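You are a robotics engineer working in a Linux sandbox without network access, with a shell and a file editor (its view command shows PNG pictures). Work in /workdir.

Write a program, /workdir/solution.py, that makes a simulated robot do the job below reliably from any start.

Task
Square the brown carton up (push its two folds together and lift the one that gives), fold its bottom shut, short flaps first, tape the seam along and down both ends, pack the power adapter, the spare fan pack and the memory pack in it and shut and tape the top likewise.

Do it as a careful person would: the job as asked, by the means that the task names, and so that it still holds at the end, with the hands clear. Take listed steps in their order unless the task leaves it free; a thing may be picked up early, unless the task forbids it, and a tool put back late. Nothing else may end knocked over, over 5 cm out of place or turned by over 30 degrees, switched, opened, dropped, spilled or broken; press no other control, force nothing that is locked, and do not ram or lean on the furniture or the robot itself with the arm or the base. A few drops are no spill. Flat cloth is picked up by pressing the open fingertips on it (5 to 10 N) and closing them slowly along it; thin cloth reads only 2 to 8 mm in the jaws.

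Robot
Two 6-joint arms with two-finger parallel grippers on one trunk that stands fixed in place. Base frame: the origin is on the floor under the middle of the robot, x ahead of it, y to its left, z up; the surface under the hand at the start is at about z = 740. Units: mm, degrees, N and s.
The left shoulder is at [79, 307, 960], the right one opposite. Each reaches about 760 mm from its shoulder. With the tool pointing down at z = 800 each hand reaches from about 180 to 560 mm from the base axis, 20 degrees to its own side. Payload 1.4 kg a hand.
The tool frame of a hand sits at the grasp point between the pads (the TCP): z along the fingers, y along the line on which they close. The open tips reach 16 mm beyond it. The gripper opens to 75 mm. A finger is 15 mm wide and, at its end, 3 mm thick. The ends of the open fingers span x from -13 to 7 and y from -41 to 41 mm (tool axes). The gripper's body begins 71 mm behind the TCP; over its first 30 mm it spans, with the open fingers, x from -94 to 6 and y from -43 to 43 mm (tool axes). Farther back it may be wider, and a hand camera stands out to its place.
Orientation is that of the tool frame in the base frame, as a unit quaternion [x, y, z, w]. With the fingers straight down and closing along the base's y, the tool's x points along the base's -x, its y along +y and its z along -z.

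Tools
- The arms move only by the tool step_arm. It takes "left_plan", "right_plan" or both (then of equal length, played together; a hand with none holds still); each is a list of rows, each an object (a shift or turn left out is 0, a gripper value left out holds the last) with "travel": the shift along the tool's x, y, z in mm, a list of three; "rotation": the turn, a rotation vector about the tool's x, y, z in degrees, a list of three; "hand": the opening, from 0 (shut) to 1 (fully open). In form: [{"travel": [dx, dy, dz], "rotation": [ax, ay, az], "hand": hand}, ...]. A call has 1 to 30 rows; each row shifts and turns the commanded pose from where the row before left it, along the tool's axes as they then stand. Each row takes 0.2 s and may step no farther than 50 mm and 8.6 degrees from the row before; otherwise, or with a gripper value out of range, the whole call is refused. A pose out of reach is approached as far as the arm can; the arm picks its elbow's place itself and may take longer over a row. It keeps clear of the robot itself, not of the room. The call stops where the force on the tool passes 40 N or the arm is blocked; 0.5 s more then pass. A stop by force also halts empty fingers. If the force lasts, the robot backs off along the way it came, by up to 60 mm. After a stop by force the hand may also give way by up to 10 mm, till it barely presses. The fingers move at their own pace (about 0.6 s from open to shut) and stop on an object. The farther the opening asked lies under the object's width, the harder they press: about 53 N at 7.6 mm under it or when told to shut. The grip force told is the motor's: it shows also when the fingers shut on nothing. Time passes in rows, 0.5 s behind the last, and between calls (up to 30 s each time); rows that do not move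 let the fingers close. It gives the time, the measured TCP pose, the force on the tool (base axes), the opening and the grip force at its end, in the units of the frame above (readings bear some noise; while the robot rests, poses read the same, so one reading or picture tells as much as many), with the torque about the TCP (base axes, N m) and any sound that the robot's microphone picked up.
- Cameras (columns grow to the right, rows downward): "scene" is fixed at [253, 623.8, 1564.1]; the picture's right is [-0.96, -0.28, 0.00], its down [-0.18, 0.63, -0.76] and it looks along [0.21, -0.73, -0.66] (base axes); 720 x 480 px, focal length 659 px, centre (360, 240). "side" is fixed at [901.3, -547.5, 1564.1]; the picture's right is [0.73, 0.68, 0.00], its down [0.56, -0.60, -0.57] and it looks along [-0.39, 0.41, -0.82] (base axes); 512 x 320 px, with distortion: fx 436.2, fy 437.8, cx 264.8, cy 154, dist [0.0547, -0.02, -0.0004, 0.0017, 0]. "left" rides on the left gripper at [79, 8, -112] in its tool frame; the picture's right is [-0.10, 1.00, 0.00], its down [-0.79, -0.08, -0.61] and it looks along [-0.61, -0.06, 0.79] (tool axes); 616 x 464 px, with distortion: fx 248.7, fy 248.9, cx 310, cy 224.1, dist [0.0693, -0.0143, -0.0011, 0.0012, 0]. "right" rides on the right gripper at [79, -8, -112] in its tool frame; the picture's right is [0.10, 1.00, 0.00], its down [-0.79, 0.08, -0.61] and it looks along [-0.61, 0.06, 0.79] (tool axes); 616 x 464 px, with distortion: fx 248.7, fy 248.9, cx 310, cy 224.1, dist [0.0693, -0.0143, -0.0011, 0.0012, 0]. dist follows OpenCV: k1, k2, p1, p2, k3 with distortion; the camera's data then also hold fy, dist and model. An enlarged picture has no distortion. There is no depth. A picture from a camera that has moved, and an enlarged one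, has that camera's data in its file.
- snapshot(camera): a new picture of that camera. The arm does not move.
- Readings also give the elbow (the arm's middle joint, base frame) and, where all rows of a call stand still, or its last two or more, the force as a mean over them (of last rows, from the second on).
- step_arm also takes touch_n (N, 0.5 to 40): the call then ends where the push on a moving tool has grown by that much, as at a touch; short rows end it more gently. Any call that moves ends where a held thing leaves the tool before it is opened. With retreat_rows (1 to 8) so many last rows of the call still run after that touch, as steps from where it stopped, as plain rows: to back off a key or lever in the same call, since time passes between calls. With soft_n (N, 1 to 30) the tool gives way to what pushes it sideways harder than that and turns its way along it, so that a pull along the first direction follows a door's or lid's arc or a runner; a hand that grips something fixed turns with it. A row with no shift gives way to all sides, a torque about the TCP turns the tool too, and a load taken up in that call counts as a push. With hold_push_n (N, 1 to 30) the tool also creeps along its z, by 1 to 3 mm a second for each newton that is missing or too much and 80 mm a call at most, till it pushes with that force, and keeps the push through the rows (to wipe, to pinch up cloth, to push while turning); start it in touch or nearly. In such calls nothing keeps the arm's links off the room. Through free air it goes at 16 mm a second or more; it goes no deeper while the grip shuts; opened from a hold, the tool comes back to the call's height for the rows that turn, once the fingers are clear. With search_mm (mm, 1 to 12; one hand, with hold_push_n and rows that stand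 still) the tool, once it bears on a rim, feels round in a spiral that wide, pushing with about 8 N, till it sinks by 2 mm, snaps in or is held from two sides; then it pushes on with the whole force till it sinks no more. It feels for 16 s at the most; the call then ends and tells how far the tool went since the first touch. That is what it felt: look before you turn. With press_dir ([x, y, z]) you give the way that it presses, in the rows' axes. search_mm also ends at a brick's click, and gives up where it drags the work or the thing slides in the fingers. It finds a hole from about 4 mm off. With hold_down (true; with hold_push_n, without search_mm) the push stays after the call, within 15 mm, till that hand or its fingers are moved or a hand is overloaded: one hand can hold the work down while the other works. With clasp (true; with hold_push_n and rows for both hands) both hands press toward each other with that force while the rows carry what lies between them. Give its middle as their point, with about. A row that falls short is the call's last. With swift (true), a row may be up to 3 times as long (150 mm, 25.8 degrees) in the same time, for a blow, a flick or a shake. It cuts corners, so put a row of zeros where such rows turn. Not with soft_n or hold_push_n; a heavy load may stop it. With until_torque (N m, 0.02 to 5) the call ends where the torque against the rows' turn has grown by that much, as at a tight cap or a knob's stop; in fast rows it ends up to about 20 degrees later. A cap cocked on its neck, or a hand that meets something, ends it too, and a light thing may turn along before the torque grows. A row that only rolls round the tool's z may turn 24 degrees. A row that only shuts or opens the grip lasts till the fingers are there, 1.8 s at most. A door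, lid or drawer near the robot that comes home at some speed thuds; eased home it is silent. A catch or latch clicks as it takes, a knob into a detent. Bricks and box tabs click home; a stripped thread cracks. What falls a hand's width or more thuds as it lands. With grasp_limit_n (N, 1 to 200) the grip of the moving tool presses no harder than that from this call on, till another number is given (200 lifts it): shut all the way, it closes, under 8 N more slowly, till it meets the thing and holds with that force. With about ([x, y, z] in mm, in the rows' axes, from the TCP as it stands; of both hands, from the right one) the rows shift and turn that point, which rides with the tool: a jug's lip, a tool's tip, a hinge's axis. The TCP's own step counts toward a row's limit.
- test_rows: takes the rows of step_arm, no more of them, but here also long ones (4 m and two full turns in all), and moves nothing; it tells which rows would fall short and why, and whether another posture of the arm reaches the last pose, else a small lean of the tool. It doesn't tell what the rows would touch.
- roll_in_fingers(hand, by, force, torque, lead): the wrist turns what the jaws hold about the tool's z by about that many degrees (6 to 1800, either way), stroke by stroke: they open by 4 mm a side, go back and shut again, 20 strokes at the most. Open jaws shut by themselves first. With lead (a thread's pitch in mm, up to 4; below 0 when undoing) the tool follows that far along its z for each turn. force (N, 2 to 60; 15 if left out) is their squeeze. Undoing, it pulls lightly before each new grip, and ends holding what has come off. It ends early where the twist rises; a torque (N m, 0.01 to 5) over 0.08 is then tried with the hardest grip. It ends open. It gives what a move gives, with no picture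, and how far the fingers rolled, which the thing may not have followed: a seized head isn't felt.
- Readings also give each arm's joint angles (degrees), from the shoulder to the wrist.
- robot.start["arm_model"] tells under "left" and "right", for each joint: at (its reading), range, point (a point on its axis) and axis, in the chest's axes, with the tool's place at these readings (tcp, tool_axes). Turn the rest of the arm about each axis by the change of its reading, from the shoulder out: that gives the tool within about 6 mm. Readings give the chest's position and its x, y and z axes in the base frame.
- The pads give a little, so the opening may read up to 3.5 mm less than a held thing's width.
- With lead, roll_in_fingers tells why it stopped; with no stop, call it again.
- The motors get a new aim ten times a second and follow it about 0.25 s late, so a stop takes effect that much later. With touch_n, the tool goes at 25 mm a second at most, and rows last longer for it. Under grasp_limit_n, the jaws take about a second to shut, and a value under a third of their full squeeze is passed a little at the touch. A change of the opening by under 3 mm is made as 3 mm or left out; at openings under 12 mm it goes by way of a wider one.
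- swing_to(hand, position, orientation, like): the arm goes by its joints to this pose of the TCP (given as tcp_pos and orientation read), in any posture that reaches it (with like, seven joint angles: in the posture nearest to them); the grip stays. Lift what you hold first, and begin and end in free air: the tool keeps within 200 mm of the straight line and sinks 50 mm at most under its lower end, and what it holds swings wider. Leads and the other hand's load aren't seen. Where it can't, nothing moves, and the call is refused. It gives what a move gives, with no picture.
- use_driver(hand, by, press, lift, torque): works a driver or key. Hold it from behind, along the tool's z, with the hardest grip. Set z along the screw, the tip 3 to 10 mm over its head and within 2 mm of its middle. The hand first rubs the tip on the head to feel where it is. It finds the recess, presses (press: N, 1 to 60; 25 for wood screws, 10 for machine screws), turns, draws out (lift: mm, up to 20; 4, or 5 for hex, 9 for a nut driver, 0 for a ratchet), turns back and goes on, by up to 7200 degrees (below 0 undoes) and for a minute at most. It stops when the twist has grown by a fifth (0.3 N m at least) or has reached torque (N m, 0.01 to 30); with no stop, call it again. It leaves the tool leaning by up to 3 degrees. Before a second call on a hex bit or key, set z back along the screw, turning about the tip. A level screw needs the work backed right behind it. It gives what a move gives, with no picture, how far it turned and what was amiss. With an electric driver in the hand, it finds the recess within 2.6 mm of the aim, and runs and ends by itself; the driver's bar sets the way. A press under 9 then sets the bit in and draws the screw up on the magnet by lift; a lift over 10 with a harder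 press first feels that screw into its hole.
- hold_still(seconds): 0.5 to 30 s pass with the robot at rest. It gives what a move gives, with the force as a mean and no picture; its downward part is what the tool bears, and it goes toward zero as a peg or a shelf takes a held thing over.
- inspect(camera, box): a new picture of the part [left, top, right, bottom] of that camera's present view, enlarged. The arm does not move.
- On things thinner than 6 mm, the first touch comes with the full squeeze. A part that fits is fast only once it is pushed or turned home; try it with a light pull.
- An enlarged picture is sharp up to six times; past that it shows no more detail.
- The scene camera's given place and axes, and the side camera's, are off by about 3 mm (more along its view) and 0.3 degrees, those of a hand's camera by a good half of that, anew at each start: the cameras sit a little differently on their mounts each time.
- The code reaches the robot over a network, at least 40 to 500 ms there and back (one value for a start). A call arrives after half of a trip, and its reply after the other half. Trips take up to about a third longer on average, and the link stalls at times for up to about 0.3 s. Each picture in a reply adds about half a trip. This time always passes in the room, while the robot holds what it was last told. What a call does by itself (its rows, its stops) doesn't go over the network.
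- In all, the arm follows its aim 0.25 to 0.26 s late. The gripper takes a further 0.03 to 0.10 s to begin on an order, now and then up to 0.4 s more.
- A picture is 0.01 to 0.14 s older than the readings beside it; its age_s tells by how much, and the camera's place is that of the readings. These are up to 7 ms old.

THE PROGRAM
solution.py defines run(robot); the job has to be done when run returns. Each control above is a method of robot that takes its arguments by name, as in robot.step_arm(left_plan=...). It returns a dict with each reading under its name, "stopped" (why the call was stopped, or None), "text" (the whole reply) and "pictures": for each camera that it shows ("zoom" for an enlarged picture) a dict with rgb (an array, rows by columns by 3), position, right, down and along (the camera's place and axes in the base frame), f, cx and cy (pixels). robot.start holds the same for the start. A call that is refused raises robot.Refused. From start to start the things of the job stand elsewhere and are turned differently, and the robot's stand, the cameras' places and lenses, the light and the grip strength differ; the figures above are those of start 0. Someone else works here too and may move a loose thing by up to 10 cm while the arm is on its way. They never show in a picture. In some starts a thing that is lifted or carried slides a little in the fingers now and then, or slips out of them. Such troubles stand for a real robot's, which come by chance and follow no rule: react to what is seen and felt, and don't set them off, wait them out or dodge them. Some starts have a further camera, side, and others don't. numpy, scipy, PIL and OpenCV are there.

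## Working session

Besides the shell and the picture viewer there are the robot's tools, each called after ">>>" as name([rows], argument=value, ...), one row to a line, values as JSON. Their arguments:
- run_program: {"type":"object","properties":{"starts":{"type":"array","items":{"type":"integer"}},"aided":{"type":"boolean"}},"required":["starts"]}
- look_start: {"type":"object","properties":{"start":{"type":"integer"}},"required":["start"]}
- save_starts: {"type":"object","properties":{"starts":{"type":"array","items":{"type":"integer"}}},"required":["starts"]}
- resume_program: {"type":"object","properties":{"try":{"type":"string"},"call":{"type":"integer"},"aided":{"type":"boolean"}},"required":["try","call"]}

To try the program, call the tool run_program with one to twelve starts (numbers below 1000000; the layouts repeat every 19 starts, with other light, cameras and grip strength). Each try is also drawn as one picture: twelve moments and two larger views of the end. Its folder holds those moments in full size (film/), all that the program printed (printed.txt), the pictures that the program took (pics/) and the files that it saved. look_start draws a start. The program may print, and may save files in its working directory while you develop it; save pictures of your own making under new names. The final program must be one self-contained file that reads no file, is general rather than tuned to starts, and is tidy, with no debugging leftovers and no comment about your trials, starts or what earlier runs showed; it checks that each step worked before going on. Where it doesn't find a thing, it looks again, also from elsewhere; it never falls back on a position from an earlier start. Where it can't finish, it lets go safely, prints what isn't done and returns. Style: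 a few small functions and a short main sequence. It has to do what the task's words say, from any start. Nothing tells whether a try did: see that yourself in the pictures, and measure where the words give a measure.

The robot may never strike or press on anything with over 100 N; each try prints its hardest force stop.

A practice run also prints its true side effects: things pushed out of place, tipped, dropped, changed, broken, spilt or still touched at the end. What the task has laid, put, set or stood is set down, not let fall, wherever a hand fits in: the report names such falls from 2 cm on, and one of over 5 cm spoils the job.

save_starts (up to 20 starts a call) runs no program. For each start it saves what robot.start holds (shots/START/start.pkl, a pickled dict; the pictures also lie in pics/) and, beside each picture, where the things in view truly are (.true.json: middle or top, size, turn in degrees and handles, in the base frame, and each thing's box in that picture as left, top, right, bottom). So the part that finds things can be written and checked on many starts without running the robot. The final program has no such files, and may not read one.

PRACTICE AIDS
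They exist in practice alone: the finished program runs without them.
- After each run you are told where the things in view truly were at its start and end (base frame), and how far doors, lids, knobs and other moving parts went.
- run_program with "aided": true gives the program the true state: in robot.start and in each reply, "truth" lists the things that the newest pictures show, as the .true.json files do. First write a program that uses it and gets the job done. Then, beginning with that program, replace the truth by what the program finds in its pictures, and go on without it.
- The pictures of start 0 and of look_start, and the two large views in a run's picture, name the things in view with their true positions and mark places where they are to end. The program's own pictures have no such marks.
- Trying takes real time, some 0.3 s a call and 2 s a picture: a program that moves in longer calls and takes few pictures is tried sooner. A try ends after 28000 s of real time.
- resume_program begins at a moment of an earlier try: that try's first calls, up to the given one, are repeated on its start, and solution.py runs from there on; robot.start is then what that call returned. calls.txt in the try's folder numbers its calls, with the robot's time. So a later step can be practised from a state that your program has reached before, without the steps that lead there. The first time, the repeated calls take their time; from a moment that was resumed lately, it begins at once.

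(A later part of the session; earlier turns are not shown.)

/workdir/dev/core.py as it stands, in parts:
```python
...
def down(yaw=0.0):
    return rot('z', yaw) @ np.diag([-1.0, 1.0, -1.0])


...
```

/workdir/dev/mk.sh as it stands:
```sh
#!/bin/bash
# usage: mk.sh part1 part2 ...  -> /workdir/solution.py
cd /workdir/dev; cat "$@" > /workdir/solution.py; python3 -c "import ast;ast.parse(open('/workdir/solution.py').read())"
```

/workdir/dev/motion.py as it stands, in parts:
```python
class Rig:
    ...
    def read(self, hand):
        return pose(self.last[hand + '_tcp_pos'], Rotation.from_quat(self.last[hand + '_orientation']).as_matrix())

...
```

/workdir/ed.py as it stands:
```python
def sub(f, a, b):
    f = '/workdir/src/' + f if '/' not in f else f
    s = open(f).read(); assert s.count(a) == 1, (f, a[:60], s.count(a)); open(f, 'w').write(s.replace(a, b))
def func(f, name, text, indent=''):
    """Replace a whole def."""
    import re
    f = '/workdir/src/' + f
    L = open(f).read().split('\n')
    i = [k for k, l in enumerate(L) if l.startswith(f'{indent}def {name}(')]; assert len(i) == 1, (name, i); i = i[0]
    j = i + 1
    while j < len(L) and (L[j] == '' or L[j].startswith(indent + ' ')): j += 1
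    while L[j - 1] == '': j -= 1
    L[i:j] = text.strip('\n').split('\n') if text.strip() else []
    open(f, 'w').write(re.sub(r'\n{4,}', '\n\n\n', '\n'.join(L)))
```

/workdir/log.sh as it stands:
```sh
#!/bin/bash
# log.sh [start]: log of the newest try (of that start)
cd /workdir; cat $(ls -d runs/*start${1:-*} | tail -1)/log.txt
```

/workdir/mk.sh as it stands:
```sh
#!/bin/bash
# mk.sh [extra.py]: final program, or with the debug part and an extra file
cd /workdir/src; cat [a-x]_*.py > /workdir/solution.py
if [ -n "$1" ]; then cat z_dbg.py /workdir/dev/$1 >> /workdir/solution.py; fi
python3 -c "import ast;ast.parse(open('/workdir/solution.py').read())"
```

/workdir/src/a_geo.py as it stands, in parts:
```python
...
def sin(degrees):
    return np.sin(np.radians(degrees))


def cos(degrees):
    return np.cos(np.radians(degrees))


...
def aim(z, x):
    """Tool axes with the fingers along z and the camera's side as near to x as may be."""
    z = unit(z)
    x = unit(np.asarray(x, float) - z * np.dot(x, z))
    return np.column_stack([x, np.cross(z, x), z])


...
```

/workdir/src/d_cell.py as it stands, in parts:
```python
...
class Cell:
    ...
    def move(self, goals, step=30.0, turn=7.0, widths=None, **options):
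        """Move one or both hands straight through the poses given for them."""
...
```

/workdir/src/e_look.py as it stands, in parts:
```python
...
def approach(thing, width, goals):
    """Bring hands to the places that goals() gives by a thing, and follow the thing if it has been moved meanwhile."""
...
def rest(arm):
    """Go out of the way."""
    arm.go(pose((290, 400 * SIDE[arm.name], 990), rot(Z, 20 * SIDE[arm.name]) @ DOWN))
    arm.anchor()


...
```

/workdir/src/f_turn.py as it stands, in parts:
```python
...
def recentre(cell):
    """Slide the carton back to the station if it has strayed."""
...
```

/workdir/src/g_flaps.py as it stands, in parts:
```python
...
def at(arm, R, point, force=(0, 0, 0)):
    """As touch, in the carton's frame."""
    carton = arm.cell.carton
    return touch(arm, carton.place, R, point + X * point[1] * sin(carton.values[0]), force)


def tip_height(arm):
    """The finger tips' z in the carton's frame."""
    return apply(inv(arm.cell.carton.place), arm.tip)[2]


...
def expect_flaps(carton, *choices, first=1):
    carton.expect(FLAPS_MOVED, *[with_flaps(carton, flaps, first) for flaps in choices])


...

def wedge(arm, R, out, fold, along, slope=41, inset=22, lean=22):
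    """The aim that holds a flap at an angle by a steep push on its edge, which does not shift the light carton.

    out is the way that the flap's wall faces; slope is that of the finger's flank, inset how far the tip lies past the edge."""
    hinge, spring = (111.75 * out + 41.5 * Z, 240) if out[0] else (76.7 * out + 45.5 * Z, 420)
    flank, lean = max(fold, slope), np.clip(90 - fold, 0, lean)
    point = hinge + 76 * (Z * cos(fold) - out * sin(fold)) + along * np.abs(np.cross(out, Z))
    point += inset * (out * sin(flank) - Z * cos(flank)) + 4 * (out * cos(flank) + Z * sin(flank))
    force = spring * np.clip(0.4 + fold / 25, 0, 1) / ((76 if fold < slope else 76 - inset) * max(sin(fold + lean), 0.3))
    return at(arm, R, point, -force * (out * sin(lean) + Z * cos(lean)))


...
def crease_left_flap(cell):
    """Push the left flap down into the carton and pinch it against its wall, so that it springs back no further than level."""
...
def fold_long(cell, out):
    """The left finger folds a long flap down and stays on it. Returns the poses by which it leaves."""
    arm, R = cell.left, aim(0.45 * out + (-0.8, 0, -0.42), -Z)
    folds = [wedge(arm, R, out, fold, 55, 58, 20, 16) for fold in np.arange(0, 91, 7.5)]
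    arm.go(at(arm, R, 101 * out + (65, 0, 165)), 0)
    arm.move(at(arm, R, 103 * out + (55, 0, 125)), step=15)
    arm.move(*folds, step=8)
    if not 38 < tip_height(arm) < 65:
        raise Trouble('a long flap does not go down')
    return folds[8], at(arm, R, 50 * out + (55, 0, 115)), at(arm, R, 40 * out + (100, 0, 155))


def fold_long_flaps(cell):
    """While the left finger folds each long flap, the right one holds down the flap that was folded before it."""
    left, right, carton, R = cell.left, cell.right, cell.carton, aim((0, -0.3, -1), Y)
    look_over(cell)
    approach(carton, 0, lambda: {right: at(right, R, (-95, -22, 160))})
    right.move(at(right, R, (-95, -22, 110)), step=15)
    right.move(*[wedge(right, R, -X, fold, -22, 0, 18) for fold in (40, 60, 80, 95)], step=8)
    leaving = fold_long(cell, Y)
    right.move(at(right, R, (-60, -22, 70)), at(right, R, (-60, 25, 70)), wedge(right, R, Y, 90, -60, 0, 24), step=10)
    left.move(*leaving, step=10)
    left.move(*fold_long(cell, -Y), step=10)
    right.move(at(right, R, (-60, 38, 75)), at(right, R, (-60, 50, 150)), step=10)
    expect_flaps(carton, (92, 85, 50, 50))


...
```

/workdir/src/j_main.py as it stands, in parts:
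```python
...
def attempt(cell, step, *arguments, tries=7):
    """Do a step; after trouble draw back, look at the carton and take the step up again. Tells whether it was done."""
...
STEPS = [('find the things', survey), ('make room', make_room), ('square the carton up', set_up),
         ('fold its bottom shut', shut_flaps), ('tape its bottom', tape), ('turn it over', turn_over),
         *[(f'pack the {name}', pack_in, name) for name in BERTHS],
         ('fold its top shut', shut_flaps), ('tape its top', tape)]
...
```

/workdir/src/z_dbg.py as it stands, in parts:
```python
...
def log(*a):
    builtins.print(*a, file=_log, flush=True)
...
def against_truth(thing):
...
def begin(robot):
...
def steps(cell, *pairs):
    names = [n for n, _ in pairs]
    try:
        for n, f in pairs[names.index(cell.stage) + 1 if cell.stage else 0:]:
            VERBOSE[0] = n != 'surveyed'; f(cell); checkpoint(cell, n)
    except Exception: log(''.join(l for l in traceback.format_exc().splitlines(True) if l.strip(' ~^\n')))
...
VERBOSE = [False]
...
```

```bash
cd /workdir && cat > dev/x6.py <<'E'

def fold_short(cell, out):
    """The right finger folds a short flap down and lets it spring back. Tells whether it went down."""
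    arm, carton = cell.right, cell.carton
    index, sprung = (1, 30) if out[0] > 0 else (2, 42)

    def axes(lean):
        return aim(sin(lean) * out + (0, -0.05, -cos(lean)), Y)

    def folding(fold):
        lean = np.interp(fold, (45, 82), (42, 25))
        return wedge(arm, axes(lean), out, fold, 15, lean + 17, 20, 16)
    approach(carton, 0, lambda: {arm: at(arm, axes(42), 138 * out + (0, 15, 165))})
    arm.move(at(arm, axes(42), 138 * out + (0, 15, 115)), step=15)
    for a in np.arange(0, 91, 15):
        arm.move(*[folding(fold) for fold in (max(a - 7.5, 0), a)], step=8)
    folded = tip_height(arm) < 80
    arm.move(folding(70), at(arm, axes(30), 100 * out + (0, 15, 100)), at(arm, axes(30), 105 * out + (0, 15, 160)), step=15)
    expect_flaps(carton, max(carton.values[index], sprung) if folded else 0, sprung, first=index)
    return folded
def go(cell):
    recentre(cell); rest(cell.left)
    fold_short(cell, X); log('CREASED', crease_left_flap(cell)); fold_short(cell, -X)
def run(robot):
    cell = begin(robot); VERBOSE[0] = True
    try: go(cell)
    except Exception: log(traceback.format_exc())
E
./mk.sh x6.py
```

```text
(no output)
```

>>> resume_program(try="096_start109", call=123, aided=true)

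```text
start 109: the program ran to its end; ended at 297 s after 40 calls; force stops 0; side effects: none; picture: runs/099_start109/film.png
truly, at the start (base frame, mm): brown carton middle [480.0, -155.0, 750.0], turned -90.0 degrees; power adapter middle [550.0, 10.0, 763.0], turned 119.0 degrees; brown carton inside top [440.0, -155.0, 826.0], turned -90.0 degrees; spare fan pack middle [359.0, 22.0, 761.0], turned 127.0 degrees; memory pack middle [514.0, 159.0, 758.0], turned -58.0 degrees; brown carton front bottom flap middle [396.0, -155.0, 750.0], turned to 0.0 degrees (shut 90.0, open 0.0); brown carton left bottom flap middle [400.0, -120.0, 756.0], turned to 0.0 degrees (shut 90.0, open 0.0); brown carton back bottom flap middle [396.0, -305.0, 759.0], turned to 0.0 degrees (shut 90.0, open 0.0); brown carton left wall middle [480.0, -120.0, 756.0], turned to 2.0 degrees (shut 90.0, open 0.0); brown carton back wall middle [480.0, -305.0, 759.0], turned to 178.0 degrees (shut 90.0, open 0.0); grey work board middle [510.0, -230.0, 744.0], turned -90.0 degrees; brown carton left top flap middle [560.0, -120.0, 756.0], turned to 0.0 degrees (shut 90.0, open 0.0); brown carton front top flap middle [564.0, -155.0, 750.0], turned to 0.0 degrees (shut 90.0, open 0.0); brown carton back top flap middle [564.0, -305.0, 759.0], turned to 0.0 degrees (shut 90.0, open 0.0); red tape gun middle [506.0, -538.0, 777.0], turned 6.0 degrees
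truly, at the end (base frame, mm): brown carton middle [390.0, -165.0, 869.0], turned -46.0 degrees; power adapter middle [577.0, 55.0, 763.0], turned 88.0 degrees; brown carton inside top [445.0, -112.0, 909.0], turned -46.0 degrees; spare fan pack middle [387.0, 104.0, 761.0], turned 127.0 degrees; memory pack middle [510.0, 181.0, 758.0], turned -88.0 degrees; brown carton right bottom flap middle [505.0, -173.0, 940.0], turned to 42.1 degrees (shut 90.0, open 0.0); brown carton front bottom flap middle [389.0, -166.0, 953.0], turned to -1.5 degrees (shut 90.0, open 0.0); brown carton back bottom flap middle [500.0, -56.0, 953.0], turned to -1.5 degrees (shut 90.0, open 0.0); brown carton right wall middle [523.0, -191.0, 869.0], turned to 90.5 degrees (shut 90.0, open 0.0); brown carton back wall middle [499.0, -57.0, 869.0], turned to 89.5 degrees (shut 90.0, open 0.0); brown carton left bottom flap middle [394.0, -58.0, 908.0], turned to 95.0 degrees (shut 90.0, open 0.0); brown carton right top flap middle [523.0, -191.0, 790.0], turned to -0.0 degrees (shut 90.0, open 0.0); brown carton left wall middle [367.0, -31.0, 869.0], turned to 90.5 degrees (shut 90.0, open 0.0); brown carton front top flap middle [390.0, -165.0, 786.0], turned to 0.7 degrees (shut 90.0, open 0.0); brown carton back top flap middle [499.0, -58.0, 786.0], turned to 1.3 degrees (shut 90.0, open 0.0); grey work board middle [510.0, -230.0, 744.0], turned -90.0 degrees
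truly, parts that move: brown carton front bottom flap turns from 90 (shut) to 0 (open) degrees: 0 at the start, -3.8 to 0 on the way, -1.5 at the end; brown carton left bottom flap turns from 90 (shut) to 0 (open) degrees: 0 at the start, 0 to 172 on the way, 95 at the end; brown carton back bottom flap turns from 90 (shut) to 0 (open) degrees: 0 at the start, -2.8 to 0 on the way, -1.5 at the end; brown carton left wall turns from 90 (shut) to 0 (open) degrees: 2 at the start, 2 to 90.5 on the way, 90.5 at the end; brown carton back wall turns from 90 (shut) to 0 (open) degrees: 178 at the start, 89.5 to 178 on the way, 89.5 at the end; brown carton left top flap turns from 90 (shut) to 0 (open) degrees: 0 at the start, 0 to 0 on the way, 0 at the end; brown carton front top flap turns from 90 (shut) to 0 (open) degrees: 0 at the start, 0 to 1.6 on the way, 0.7 at the end; brown carton back top flap turns from 90 (shut) to 0 (open) degrees: 0 at the start, 0 to 1.4 on the way, 1.3 at the end
```

```bash
cd /workdir && ./log.sh | grep -v ^see | cut -c1-170
```

```text
RESUMED /workdir/runs/096_start109/cp_standing.pkl
[129] r 138,12,118 F-1,-1,1 | 435,-100,869 y133 t0 4,0,0,0,-2
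[130] r 128,14,108 F1,1,3 | 435,-100,869 y133 t0 4,2,0,0,-2
[131] r 113,14,104 F3,0,5 | 435,-101,869 y133 t0 4,12,0,0,-2
[132] r 108,14,103 F1,-2,5 | 441,-108,869 y133 t0 7,17,0,0,-2
[133] r 93,18,96 F3,2,3 | 441,-108,869 y133 t0 7,30,0,-1,-2
[134] r 78,19,81 F0,1,6 | 442,-107,869 y133 t0 7,46,0,-4,-2
[135] r 84,18,73 F1,-4,10 | 442,-108,869 y132 t0 7,47,0,-4,-2
[136] r 87,18,68 F3,3,10 | 442,-108,869 y132 t0 6,48,0,-4,-2
[137] r 124,8,156 F1,0,0 | 445,-116,869 y134 t0 3,24,0,-2,-2
[144] r 144,21,102 F0,4,-2 w75 | 445,-116,869 y134 t0 3,24,0,-2,-2
[145] r 98,22,28 F2,-1,4 w75 | 445,-117,869 y133 t0 3,110,0,-2,-2
[146] r 97,21,6 F1,0,3 w75 | 445,-117,869 y133 t0 3,127,0,-2,-2
[147] r 91,22,0 F-1,1,0 w44 | 446,-116,870 y133 t0 1,137,0,-2,-2
      [148] stopped in row 8 (right hand): the held thing left the tool; the commanded pose is now the measured one
[149] r 109,23,-2 F-1,0,4 w10 | 449,-117,870 y134 t0 0,172,0,-2,-2
[150] r 97,22,7 F1,0,0 w75 | 449,-117,869 y135 t0 0,127,0,-2,-2
[151] r 100,22,150 F0,3,-3 w75 | 447,-115,869 y134 t0 2,95,0,-2,-2
CREASED True
[155] r -142,10,113 F0,-1,1 | 447,-115,869 y134 t0 2,95,0,-2,-2
[156] r -134,10,104 F-1,0,4 | 447,-115,869 y134 t0 2,95,1,-2,-2
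[157] r -116,9,101 F-3,-1,6 | 447,-115,869 y134 t0 2,95,14,-2,-2
[158] r -105,10,99 F-2,-3,5 | 444,-112,869 y134 t0 0,95,24,-2,-2
[159] r -88,11,89 F-2,-3,5 | 444,-112,869 y134 t0 0,95,38,-2,-2
[160] r -76,10,77 F-1,0,5 | 444,-112,869 y134 t0 0,95,49,-2,-2
[161] r -70,11,68 F-1,3,5 | 445,-112,869 y134 t0 0,95,60,-2,-2
[162] r -67,12,51 F0,-2,4 | 445,-111,869 y134 t0 0,95,84,-2,-3
[163] r -113,11,157 F0,2,-1 | 445,-111,869 y134 t0 0,95,42,-2,-2
```

```bash
cd /workdir && python3 - <<'E'
exec(open('ed.py').read())
func('g_flaps.py','fold_short','''
def fold_short(cell, out):
    """The right finger's flank folds a short flap down and lets it spring back. Tells whether it went down."""
    arm, carton, folds = cell.right, cell.carton, np.arange(0, 91, 7.5)
    index, sprung = (1, 30) if out[0] > 0 else (2, 42)
    leans = np.interp(folds, (45, 82), (42, 25))
    axes = [aim(sin(lean) * out + (0, -0.05, -cos(lean)), Y) for lean in leans]
    pushes = lambda: [wedge(arm, R, out, fold, 15, lean + 17, 20, 16) for R, fold, lean in zip(axes, folds, leans)]
    approach(carton, 0, lambda: {arm: at(arm, axes[0], 138 * out + (0, 15, 165))})
    arm.move(at(arm, axes[0], 138 * out + (0, 15, 115)), step=15)
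    pushes = [wedge(arm, R, out, fold, 15, lean + 17, 20, 16) for R, fold, lean in zip(axes, folds, leans)]
    arm.move(*pushes, step=8)
    folded = tip_height(arm) < 80
    arm.move(pushes[9], at(arm, axes[9], 100 * out + (0, 15, 100)), at(arm, axes[9], 105 * out + (0, 15, 160)), step=15)
    expect_flaps(carton, max(carton.values[index], sprung) if folded else 0, sprung, first=index)
    return folded
'''.replace("    pushes = lambda: [wedge(arm, R, out, fold, 15, lean + 17, 20, 16) for R, fold, lean in zip(axes, folds, leans)]\n",""))
sub('g_flaps.py','''    approach(carton, 0, lambda: {right: at(right, R, (-95, -22, 160))})
    right.move(at(right, R, (-95, -22, 110)), step=15)
    right.move(*[wedge(right, R, -X, fold, -22, 0, 18) for fold in (40, 60, 80, 95)], step=8)
''','''    approach(carton, 0, lambda: {right: at(right, R, (-102, -22, 160))})
    right.move(at(right, R, (-102, -22, 112)), step=15)
    right.move(*[wedge(right, R, -X, fold, -22, 0, 18, 22) for fold in np.linspace(np.clip(carton.values[2], 15, 42), 95, 6)], step=8)
''')
sub('g_flaps.py','''def wedge(arm, R, out, fold, along, slope=41, inset=22, lean=22):''','''def wedge(arm, R, out, fold, along, slope, inset=20, lean=16):''')
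sub('g_flaps.py','''fold, 15, lean + 17, 20, 16)''','''fold, 15, lean + 17)''')
sub('g_flaps.py','''fold, 55, 58, 20, 16)''','''fold, 55, 58)''')
sub('g_flaps.py','''    out is the way that the flap's wall faces; slope is that of the finger's flank, inset how far the tip lies past the edge."""''','''    out is the way that the flap's wall faces; slope is that of the finger's flank and lean that of the push; the tip lies inset past the edge."""''')
E
cat > dev/x7.py <<'E'

def doing(cell, step, *a):
    if not attempt(cell, step, *a): raise RuntimeError('gave up')
    log('STATE', against_truth(cell.carton))
LABELS = 'surveyed room standing shut taped turned pack1 pack2 packed shut2 taped2'.split()
def run(robot):
    cell = begin(robot); k = LABELS.index(cell.stage) + 2
    steps(cell, *[(n, lambda c, s=s: doing(c, *s[1:])) for n, s in zip(LABELS[:k], STEPS)])
E
./mk.sh x7.py
```

```text
(no output)
```

>>> resume_program(try="096_start111", call=286, aided=true)

```text
start 111: the program ran to its end; ended at 673 s after 32 calls; force stops 0; side effects: none; picture: runs/100_start111/film.png
truly, at the start (base frame, mm): brown carton middle [529.0, -128.0, 750.0], turned -95.0 degrees; power adapter middle [643.0, 33.0, 763.0], turned -86.0 degrees; brown carton inside top [490.0, -125.0, 826.0], turned -95.0 degrees; spare fan pack middle [667.0, 137.0, 761.0], turned 150.0 degrees; memory pack middle [549.0, 171.0, 758.0], turned -50.0 degrees; brown carton back bottom flap middle [432.0, -270.0, 759.0], turned to 0.0 degrees (shut 90.0, open 0.0); brown carton front bottom flap middle [445.0, -121.0, 750.0], turned to 0.0 degrees (shut 90.0, open 0.0); brown carton right bottom flap middle [432.0, -305.0, 752.0], turned to -0.0 degrees (shut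 90.0, open 0.0); brown carton left bottom flap middle [453.0, -86.0, 756.0], turned to 0.0 degrees (shut 90.0, open 0.0); brown carton back wall middle [515.0, -278.0, 759.0], turned to 178.0 degrees (shut 90.0, open 0.0); brown carton right wall middle [512.0, -313.0, 752.0], turned to 2.0 degrees (shut 90.0, open 0.0); brown carton left wall middle [532.0, -93.0, 756.0], turned to 2.0 degrees (shut 90.0, open 0.0); grey work board middle [554.0, -230.0, 744.0], turned -89.0 degrees; brown carton back top flap middle [599.0, -285.0, 759.0], turned to 0.0 degrees (shut 90.0, open 0.0); brown carton front top flap middle [612.0, -136.0, 750.0], turned to 0.0 degrees (shut 90.0, open 0.0); brown carton right top flap middle [592.0, -320.0, 752.0], turned to -0.0 degrees (shut 90.0, open 0.0)
truly, at the end (base frame, mm): brown carton middle [537.0, -25.0, 795.0], turned -47.0 degrees; power adapter middle [433.0, 156.0, 763.0], turned -170.0 degrees; spare fan pack middle [629.0, 178.0, 761.0], turned 102.0 degrees; memory pack middle [528.0, 155.0, 758.0], turned 8.0 degrees; brown carton left top flap middle [406.0, 2.0, 875.0], turned to 0.0 degrees (shut 90.0, open 0.0); brown carton front top flap middle [538.0, -25.0, 879.0], turned to -1.3 degrees (shut 90.0, open 0.0); brown carton back top flap middle [428.0, -133.0, 879.0], turned to 0.8 degrees (shut 90.0, open 0.0); brown carton left wall middle [406.0, 2.0, 795.0], turned to 87.9 degrees (shut 90.0, open 0.0); brown carton left bottom flap middle [433.0, -25.0, 755.0], turned to 91.4 degrees (shut 90.0, open 0.0); brown carton back wall middle [428.0, -134.0, 795.0], turned to 92.1 degrees (shut 90.0, open 0.0); brown carton right top flap middle [559.0, -161.0, 875.0], turned to -0.0 degrees (shut 90.0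, open 0.0); brown carton front bottom flap middle [509.0, -51.0, 750.0], turned to 90.2 degrees (shut 90.0, open 0.0); brown carton back bottom flap middle [456.0, -108.0, 750.0], turned to 90.2 degrees (shut 90.0, open 0.0); brown carton right wall middle [559.0, -162.0, 795.0], turned to 87.9 degrees (shut 90.0, open 0.0); brown carton right bottom flap middle [532.0, -134.0, 754.0], turned to 89.9 degrees (shut 90.0, open 0.0); red tape gun middle [540.0, -541.0, 777.0], turned 37.0 degrees
truly, parts that move: brown carton back bottom flap turns from 90 (shut) to 0 (open) degrees: 0 at the start, -1.4 to 90.3 on the way, 90.2 at the end; brown carton front bottom flap turns from 90 (shut) to 0 (open) degrees: 0 at the start, -1.4 to 90.4 on the way, 90.2 at the end; brown carton right bottom flap turns from 90 (shut) to 0 (open) degrees: -0 at the start, -0 to 101.7 on the way, 89.9 at the end; brown carton left bottom flap turns from 90 (shut) to 0 (open) degrees: 0 at the start, 0 to 172 on the way, 91.4 at the end; brown carton back wall turns from 90 (shut) to 0 (open) degrees: 178 at the start, 90.2 to 178 on the way, 92.1 at the end; brown carton right wall turns from 90 (shut) to 0 (open) degrees: 2 at the start, 2 to 89.8 on the way, 87.9 at the end; brown carton left wall turns from 90 (shut) to 0 (open) degrees: 2 at the start, 2 to 89.8 on the way, 87.9 at the end; brown carton back top flap turns from 90 (shut) to 0 (open) degrees: 0 at the start, -0.1 to 2.4 on the way, 0.8 at the end
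```

```bash
cd /workdir && ./log.sh | grep -v '^\[' | cut -c1-170
```

```text
RESUMED /workdir/runs/096_start111/cp_taped.pkl
see1 left carton 0.92/144 d1.9 err 2,-3,0,0 T 2,95,90,90,90 E 2,90,90,90,90
SIDE tape
see2 scene carton 0.97/36 d5.1 err 3,0,0,0 T 2,95,90,90,90 E 2,90,90,90,90
see3 left carton NO
see4 right carton 0.99/153 d1.5 err 1,0,0,0 T 2,95,90,90,90 E 2,90,90,90,90
see5 left carton 0.84/103 d4.5 err 1,-2,0,0 T 2,92,90,90,90 E -2,0,0,2,1
see6 left carton 0.95/127 d2.2 err 3,-1,0,0 T 2,92,90,90,90 E -2,0,0,1,1
SIDE wall
see7 scene carton NO
see8 left carton 0.99/177 d6.0 err 2,2,0,0 T 2,92,90,90,90 E -2,0,1,0,1
see9 left carton 0.97/108 d5.3 err 1,1,3,0 T -2,0,0,1,-2 E -3,-2,1,0,0
HOLD carton 1,-1,-2 -2,-2,0
see10 left carton 0.88/103 d6.2 err 0,3,1,0 T -2,0,0,1,-1 E 1,-2,0,2,-1
see11 left carton 0.73/97 d2.4 err 0,1,1,0 T -2,0,0,1,-1 E -1,-2,2,3,-1
SIDE mouth
STATE err 0,1,1,0 T -2,0,0,1,-1 E -1,-2,2,3,-1
CHECKPOINT turned 318 t 673.2
```

```bash
cd /workdir && OMP_NUM_THREADS=1 timeout 560 python3 dev/t14.py 2>&1 | tail -22 | cut -c1-200; ./mk.sh x2.py
```

```text
    result = (True, func(*args, **kwds))
                    ~~~~^^^^^^^^^^^^^^^
  File "/workdir/dev/t14.py", line 33, in one
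    for name,f,*a in STEPS: f(c,*a)
                            ~^^^^^^
  File "/workdir/src/f_turn.py", line 75, in turn_over
    side = upper_side(view, ground)
  File "/workdir/src/f_turn.py", line 63, in upper_side
    pixels = view.project(apply(ground, lattice(range(-80, 81, 8), range(-52, 53, 8), 162)))
             ^^^^^^^^^^^^
AttributeError: 'NoneType' object has no attribute 'project'
"""

The above exception was the direct cause of the following exception:

Traceback (most recent call last):
  File "/workdir/dev/t14.py", line 39, in <module>
    for r in p.imap(one,list(map(int,args)) if args else range(19)): print(r)
             ~~~~~~^^^^^^^^^^^^^^^^^^^^^^^^^^^^^^^^^^^^^^^^^^^^^^^^
AttributeError: 'NoneType' object has no attribute 'project'
```

```bash
cd /workdir && cat dev/t14.py | cut -c1-220
```

```text
"""t14.py [layouts]: whole job on the ideal robot; least joint margin, clearance and most easing per function"""
import sys; args=sys.argv[1:]; sys.argv=['x']
exec(open('/workdir/dev/t9.py').read().split('_parking=parking')[0])
tape_shows=lambda a:True; check_hold=lambda a:True
Arm.lift_off=lambda s,*p:(setattr(s,'pressing',False),s.move(*p))
_rows,_eased=Arm.aims,Arm.eased; low={}
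FN=('lay_tape','hold_long_flaps','tip_over','recentre','stand_up','fold_short','crease_left_flap','fold_long','fold_long_flaps','push_folds')
def where():
    st=[f.name for f in traceback.extract_stack()]; n=[x for x in st if x in FN]
    return n[-1][:9]+'2'*('stand_up' in n and 'turn_over' in st) if n else None,'go' in st
def note(k,i,v): a=low.setdefault(k,[99,99,99]); a[i]=min(a[i],int(v))
def rows(self,path):
    n,go=where()
    if n and not go and not (self.held is self.cell.carton):
        note(n+self.name[0].upper(),0,joint_margin(path).min())
        note(n+self.name[0].upper(),1,self.clearance(path,boxes=self.cell.obstacles(but=[self.cell.carton,self.cell.gun])[n=='push_fold':]).min())
    return _rows(self,path)
def eased(self,T,*a,**k):
    E=_eased(self,T,*a,**k); n,_=where()
    if n: note(n+self.name[0].upper(),2,-np.linalg.norm(nudge_between(T,E)[3:]))
    return E
Arm.aims,Arm.eased=rows,eased
import os
exec(os.environ.get('VAR',''))
LIM=int(os.environ.get('LIM',6))
def report(): r=' '.join(f'{k}{v}'.replace(' ','') for k,v in low.items() if v[0]<6 or v[1]<LIM or v[2]<-18); low.clear(); return r
_park=park
def park(p):
    r=_park(p); p.cell.parks+=p.name[0]+('' if p.cell.carton.lies else "'") if r else '-'; return r
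def one(s):
    c=ideal_cell(s); c.parks=''
    try:
        for name,f,*a in STEPS: f(c,*a)
        return_gun(c); return f'{s} OK {c.robot.rows} {c.parks} '+report()
    except Trouble as e: return f'{s} {e} {[(f.name,f.lineno) for f in traceback.extract_tb(e.__traceback__)[1:5]]} '+report()
if __name__=='__main__':
    import multiprocessing as mp
    with mp.Pool(2) as p:
        for r in p.imap(one,list(map(int,args)) if args else range(19)): print(r)
```

```bash
cd /workdir && sed -i "s|^tape_shows=lambda a:True; check_hold=lambda a:True|tape_shows=lambda a:True; check_hold=lambda a:True\n_lo=look_over\ndef look_over(c): _lo(c); return c.carton\nupper_side=lambda C,g:'wall' if C.lies else 'mouth' if C.floored else 'tape'\nlog=lambda *a:0|" dev/t14.py && OMP_NUM_THREADS=1 timeout 560 python3 dev/t14.py 2>&1 | tail -22 | cut -c1-200
```

```text
0 OK 3352 --- lay_tapeR[26,4,99]
1 OK 3219 - lay_tapeR[24,4,99]
2 OK 3221 -- push_foldL[32,0,0] stand_upL[12,3,99] lay_tapeR[23,0,99]
3 OK 3365 --- push_foldL[45,0,0] lay_tapeR[26,4,99]
4 OK 3292 -- push_foldL[46,0,0] lay_tapeR[24,4,99]
5 OK 3328 --- push_foldL[46,0,0] lay_tapeR[25,4,99]
6 OK 3426 --- lay_tapeR[24,4,99]
7 OK 3148 - stand_upL[13,4,99] lay_tapeR[24,4,99]
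8 OK 3423 ---- lay_tapeR[24,4,99]
9 OK 3410 --- fold_shorR[11,64,-22] crease_leR[11,49,-24] fold_longR[11,51,-19] lay_tapeR[31,4,99] tip_overR[11,69,-20]
10 OK 3374 --- lay_tapeR[24,4,99]
11 OK 3314 -- lay_tapeR[24,4,99]
12 OK 3239 - lay_tapeR[24,4,99]
13 OK 3267 -- lay_tapeR[25,4,99]
14 OK 3293 --- crease_leR[11,49,-20] lay_tapeR[27,4,99]
15 OK 3154 - push_foldL[47,0,0] lay_tapeR[24,4,99]
16 OK 3513 ---- fold_shorR[11,64,-20] crease_leR[11,49,-24] fold_longR[13,51,-19] lay_tapeR[31,4,99] tip_overR[11,76,-20]
17 OK 3202 - lay_tapeR[24,4,99]
18 OK 3241 - lay_tapeR[24,4,99]
```

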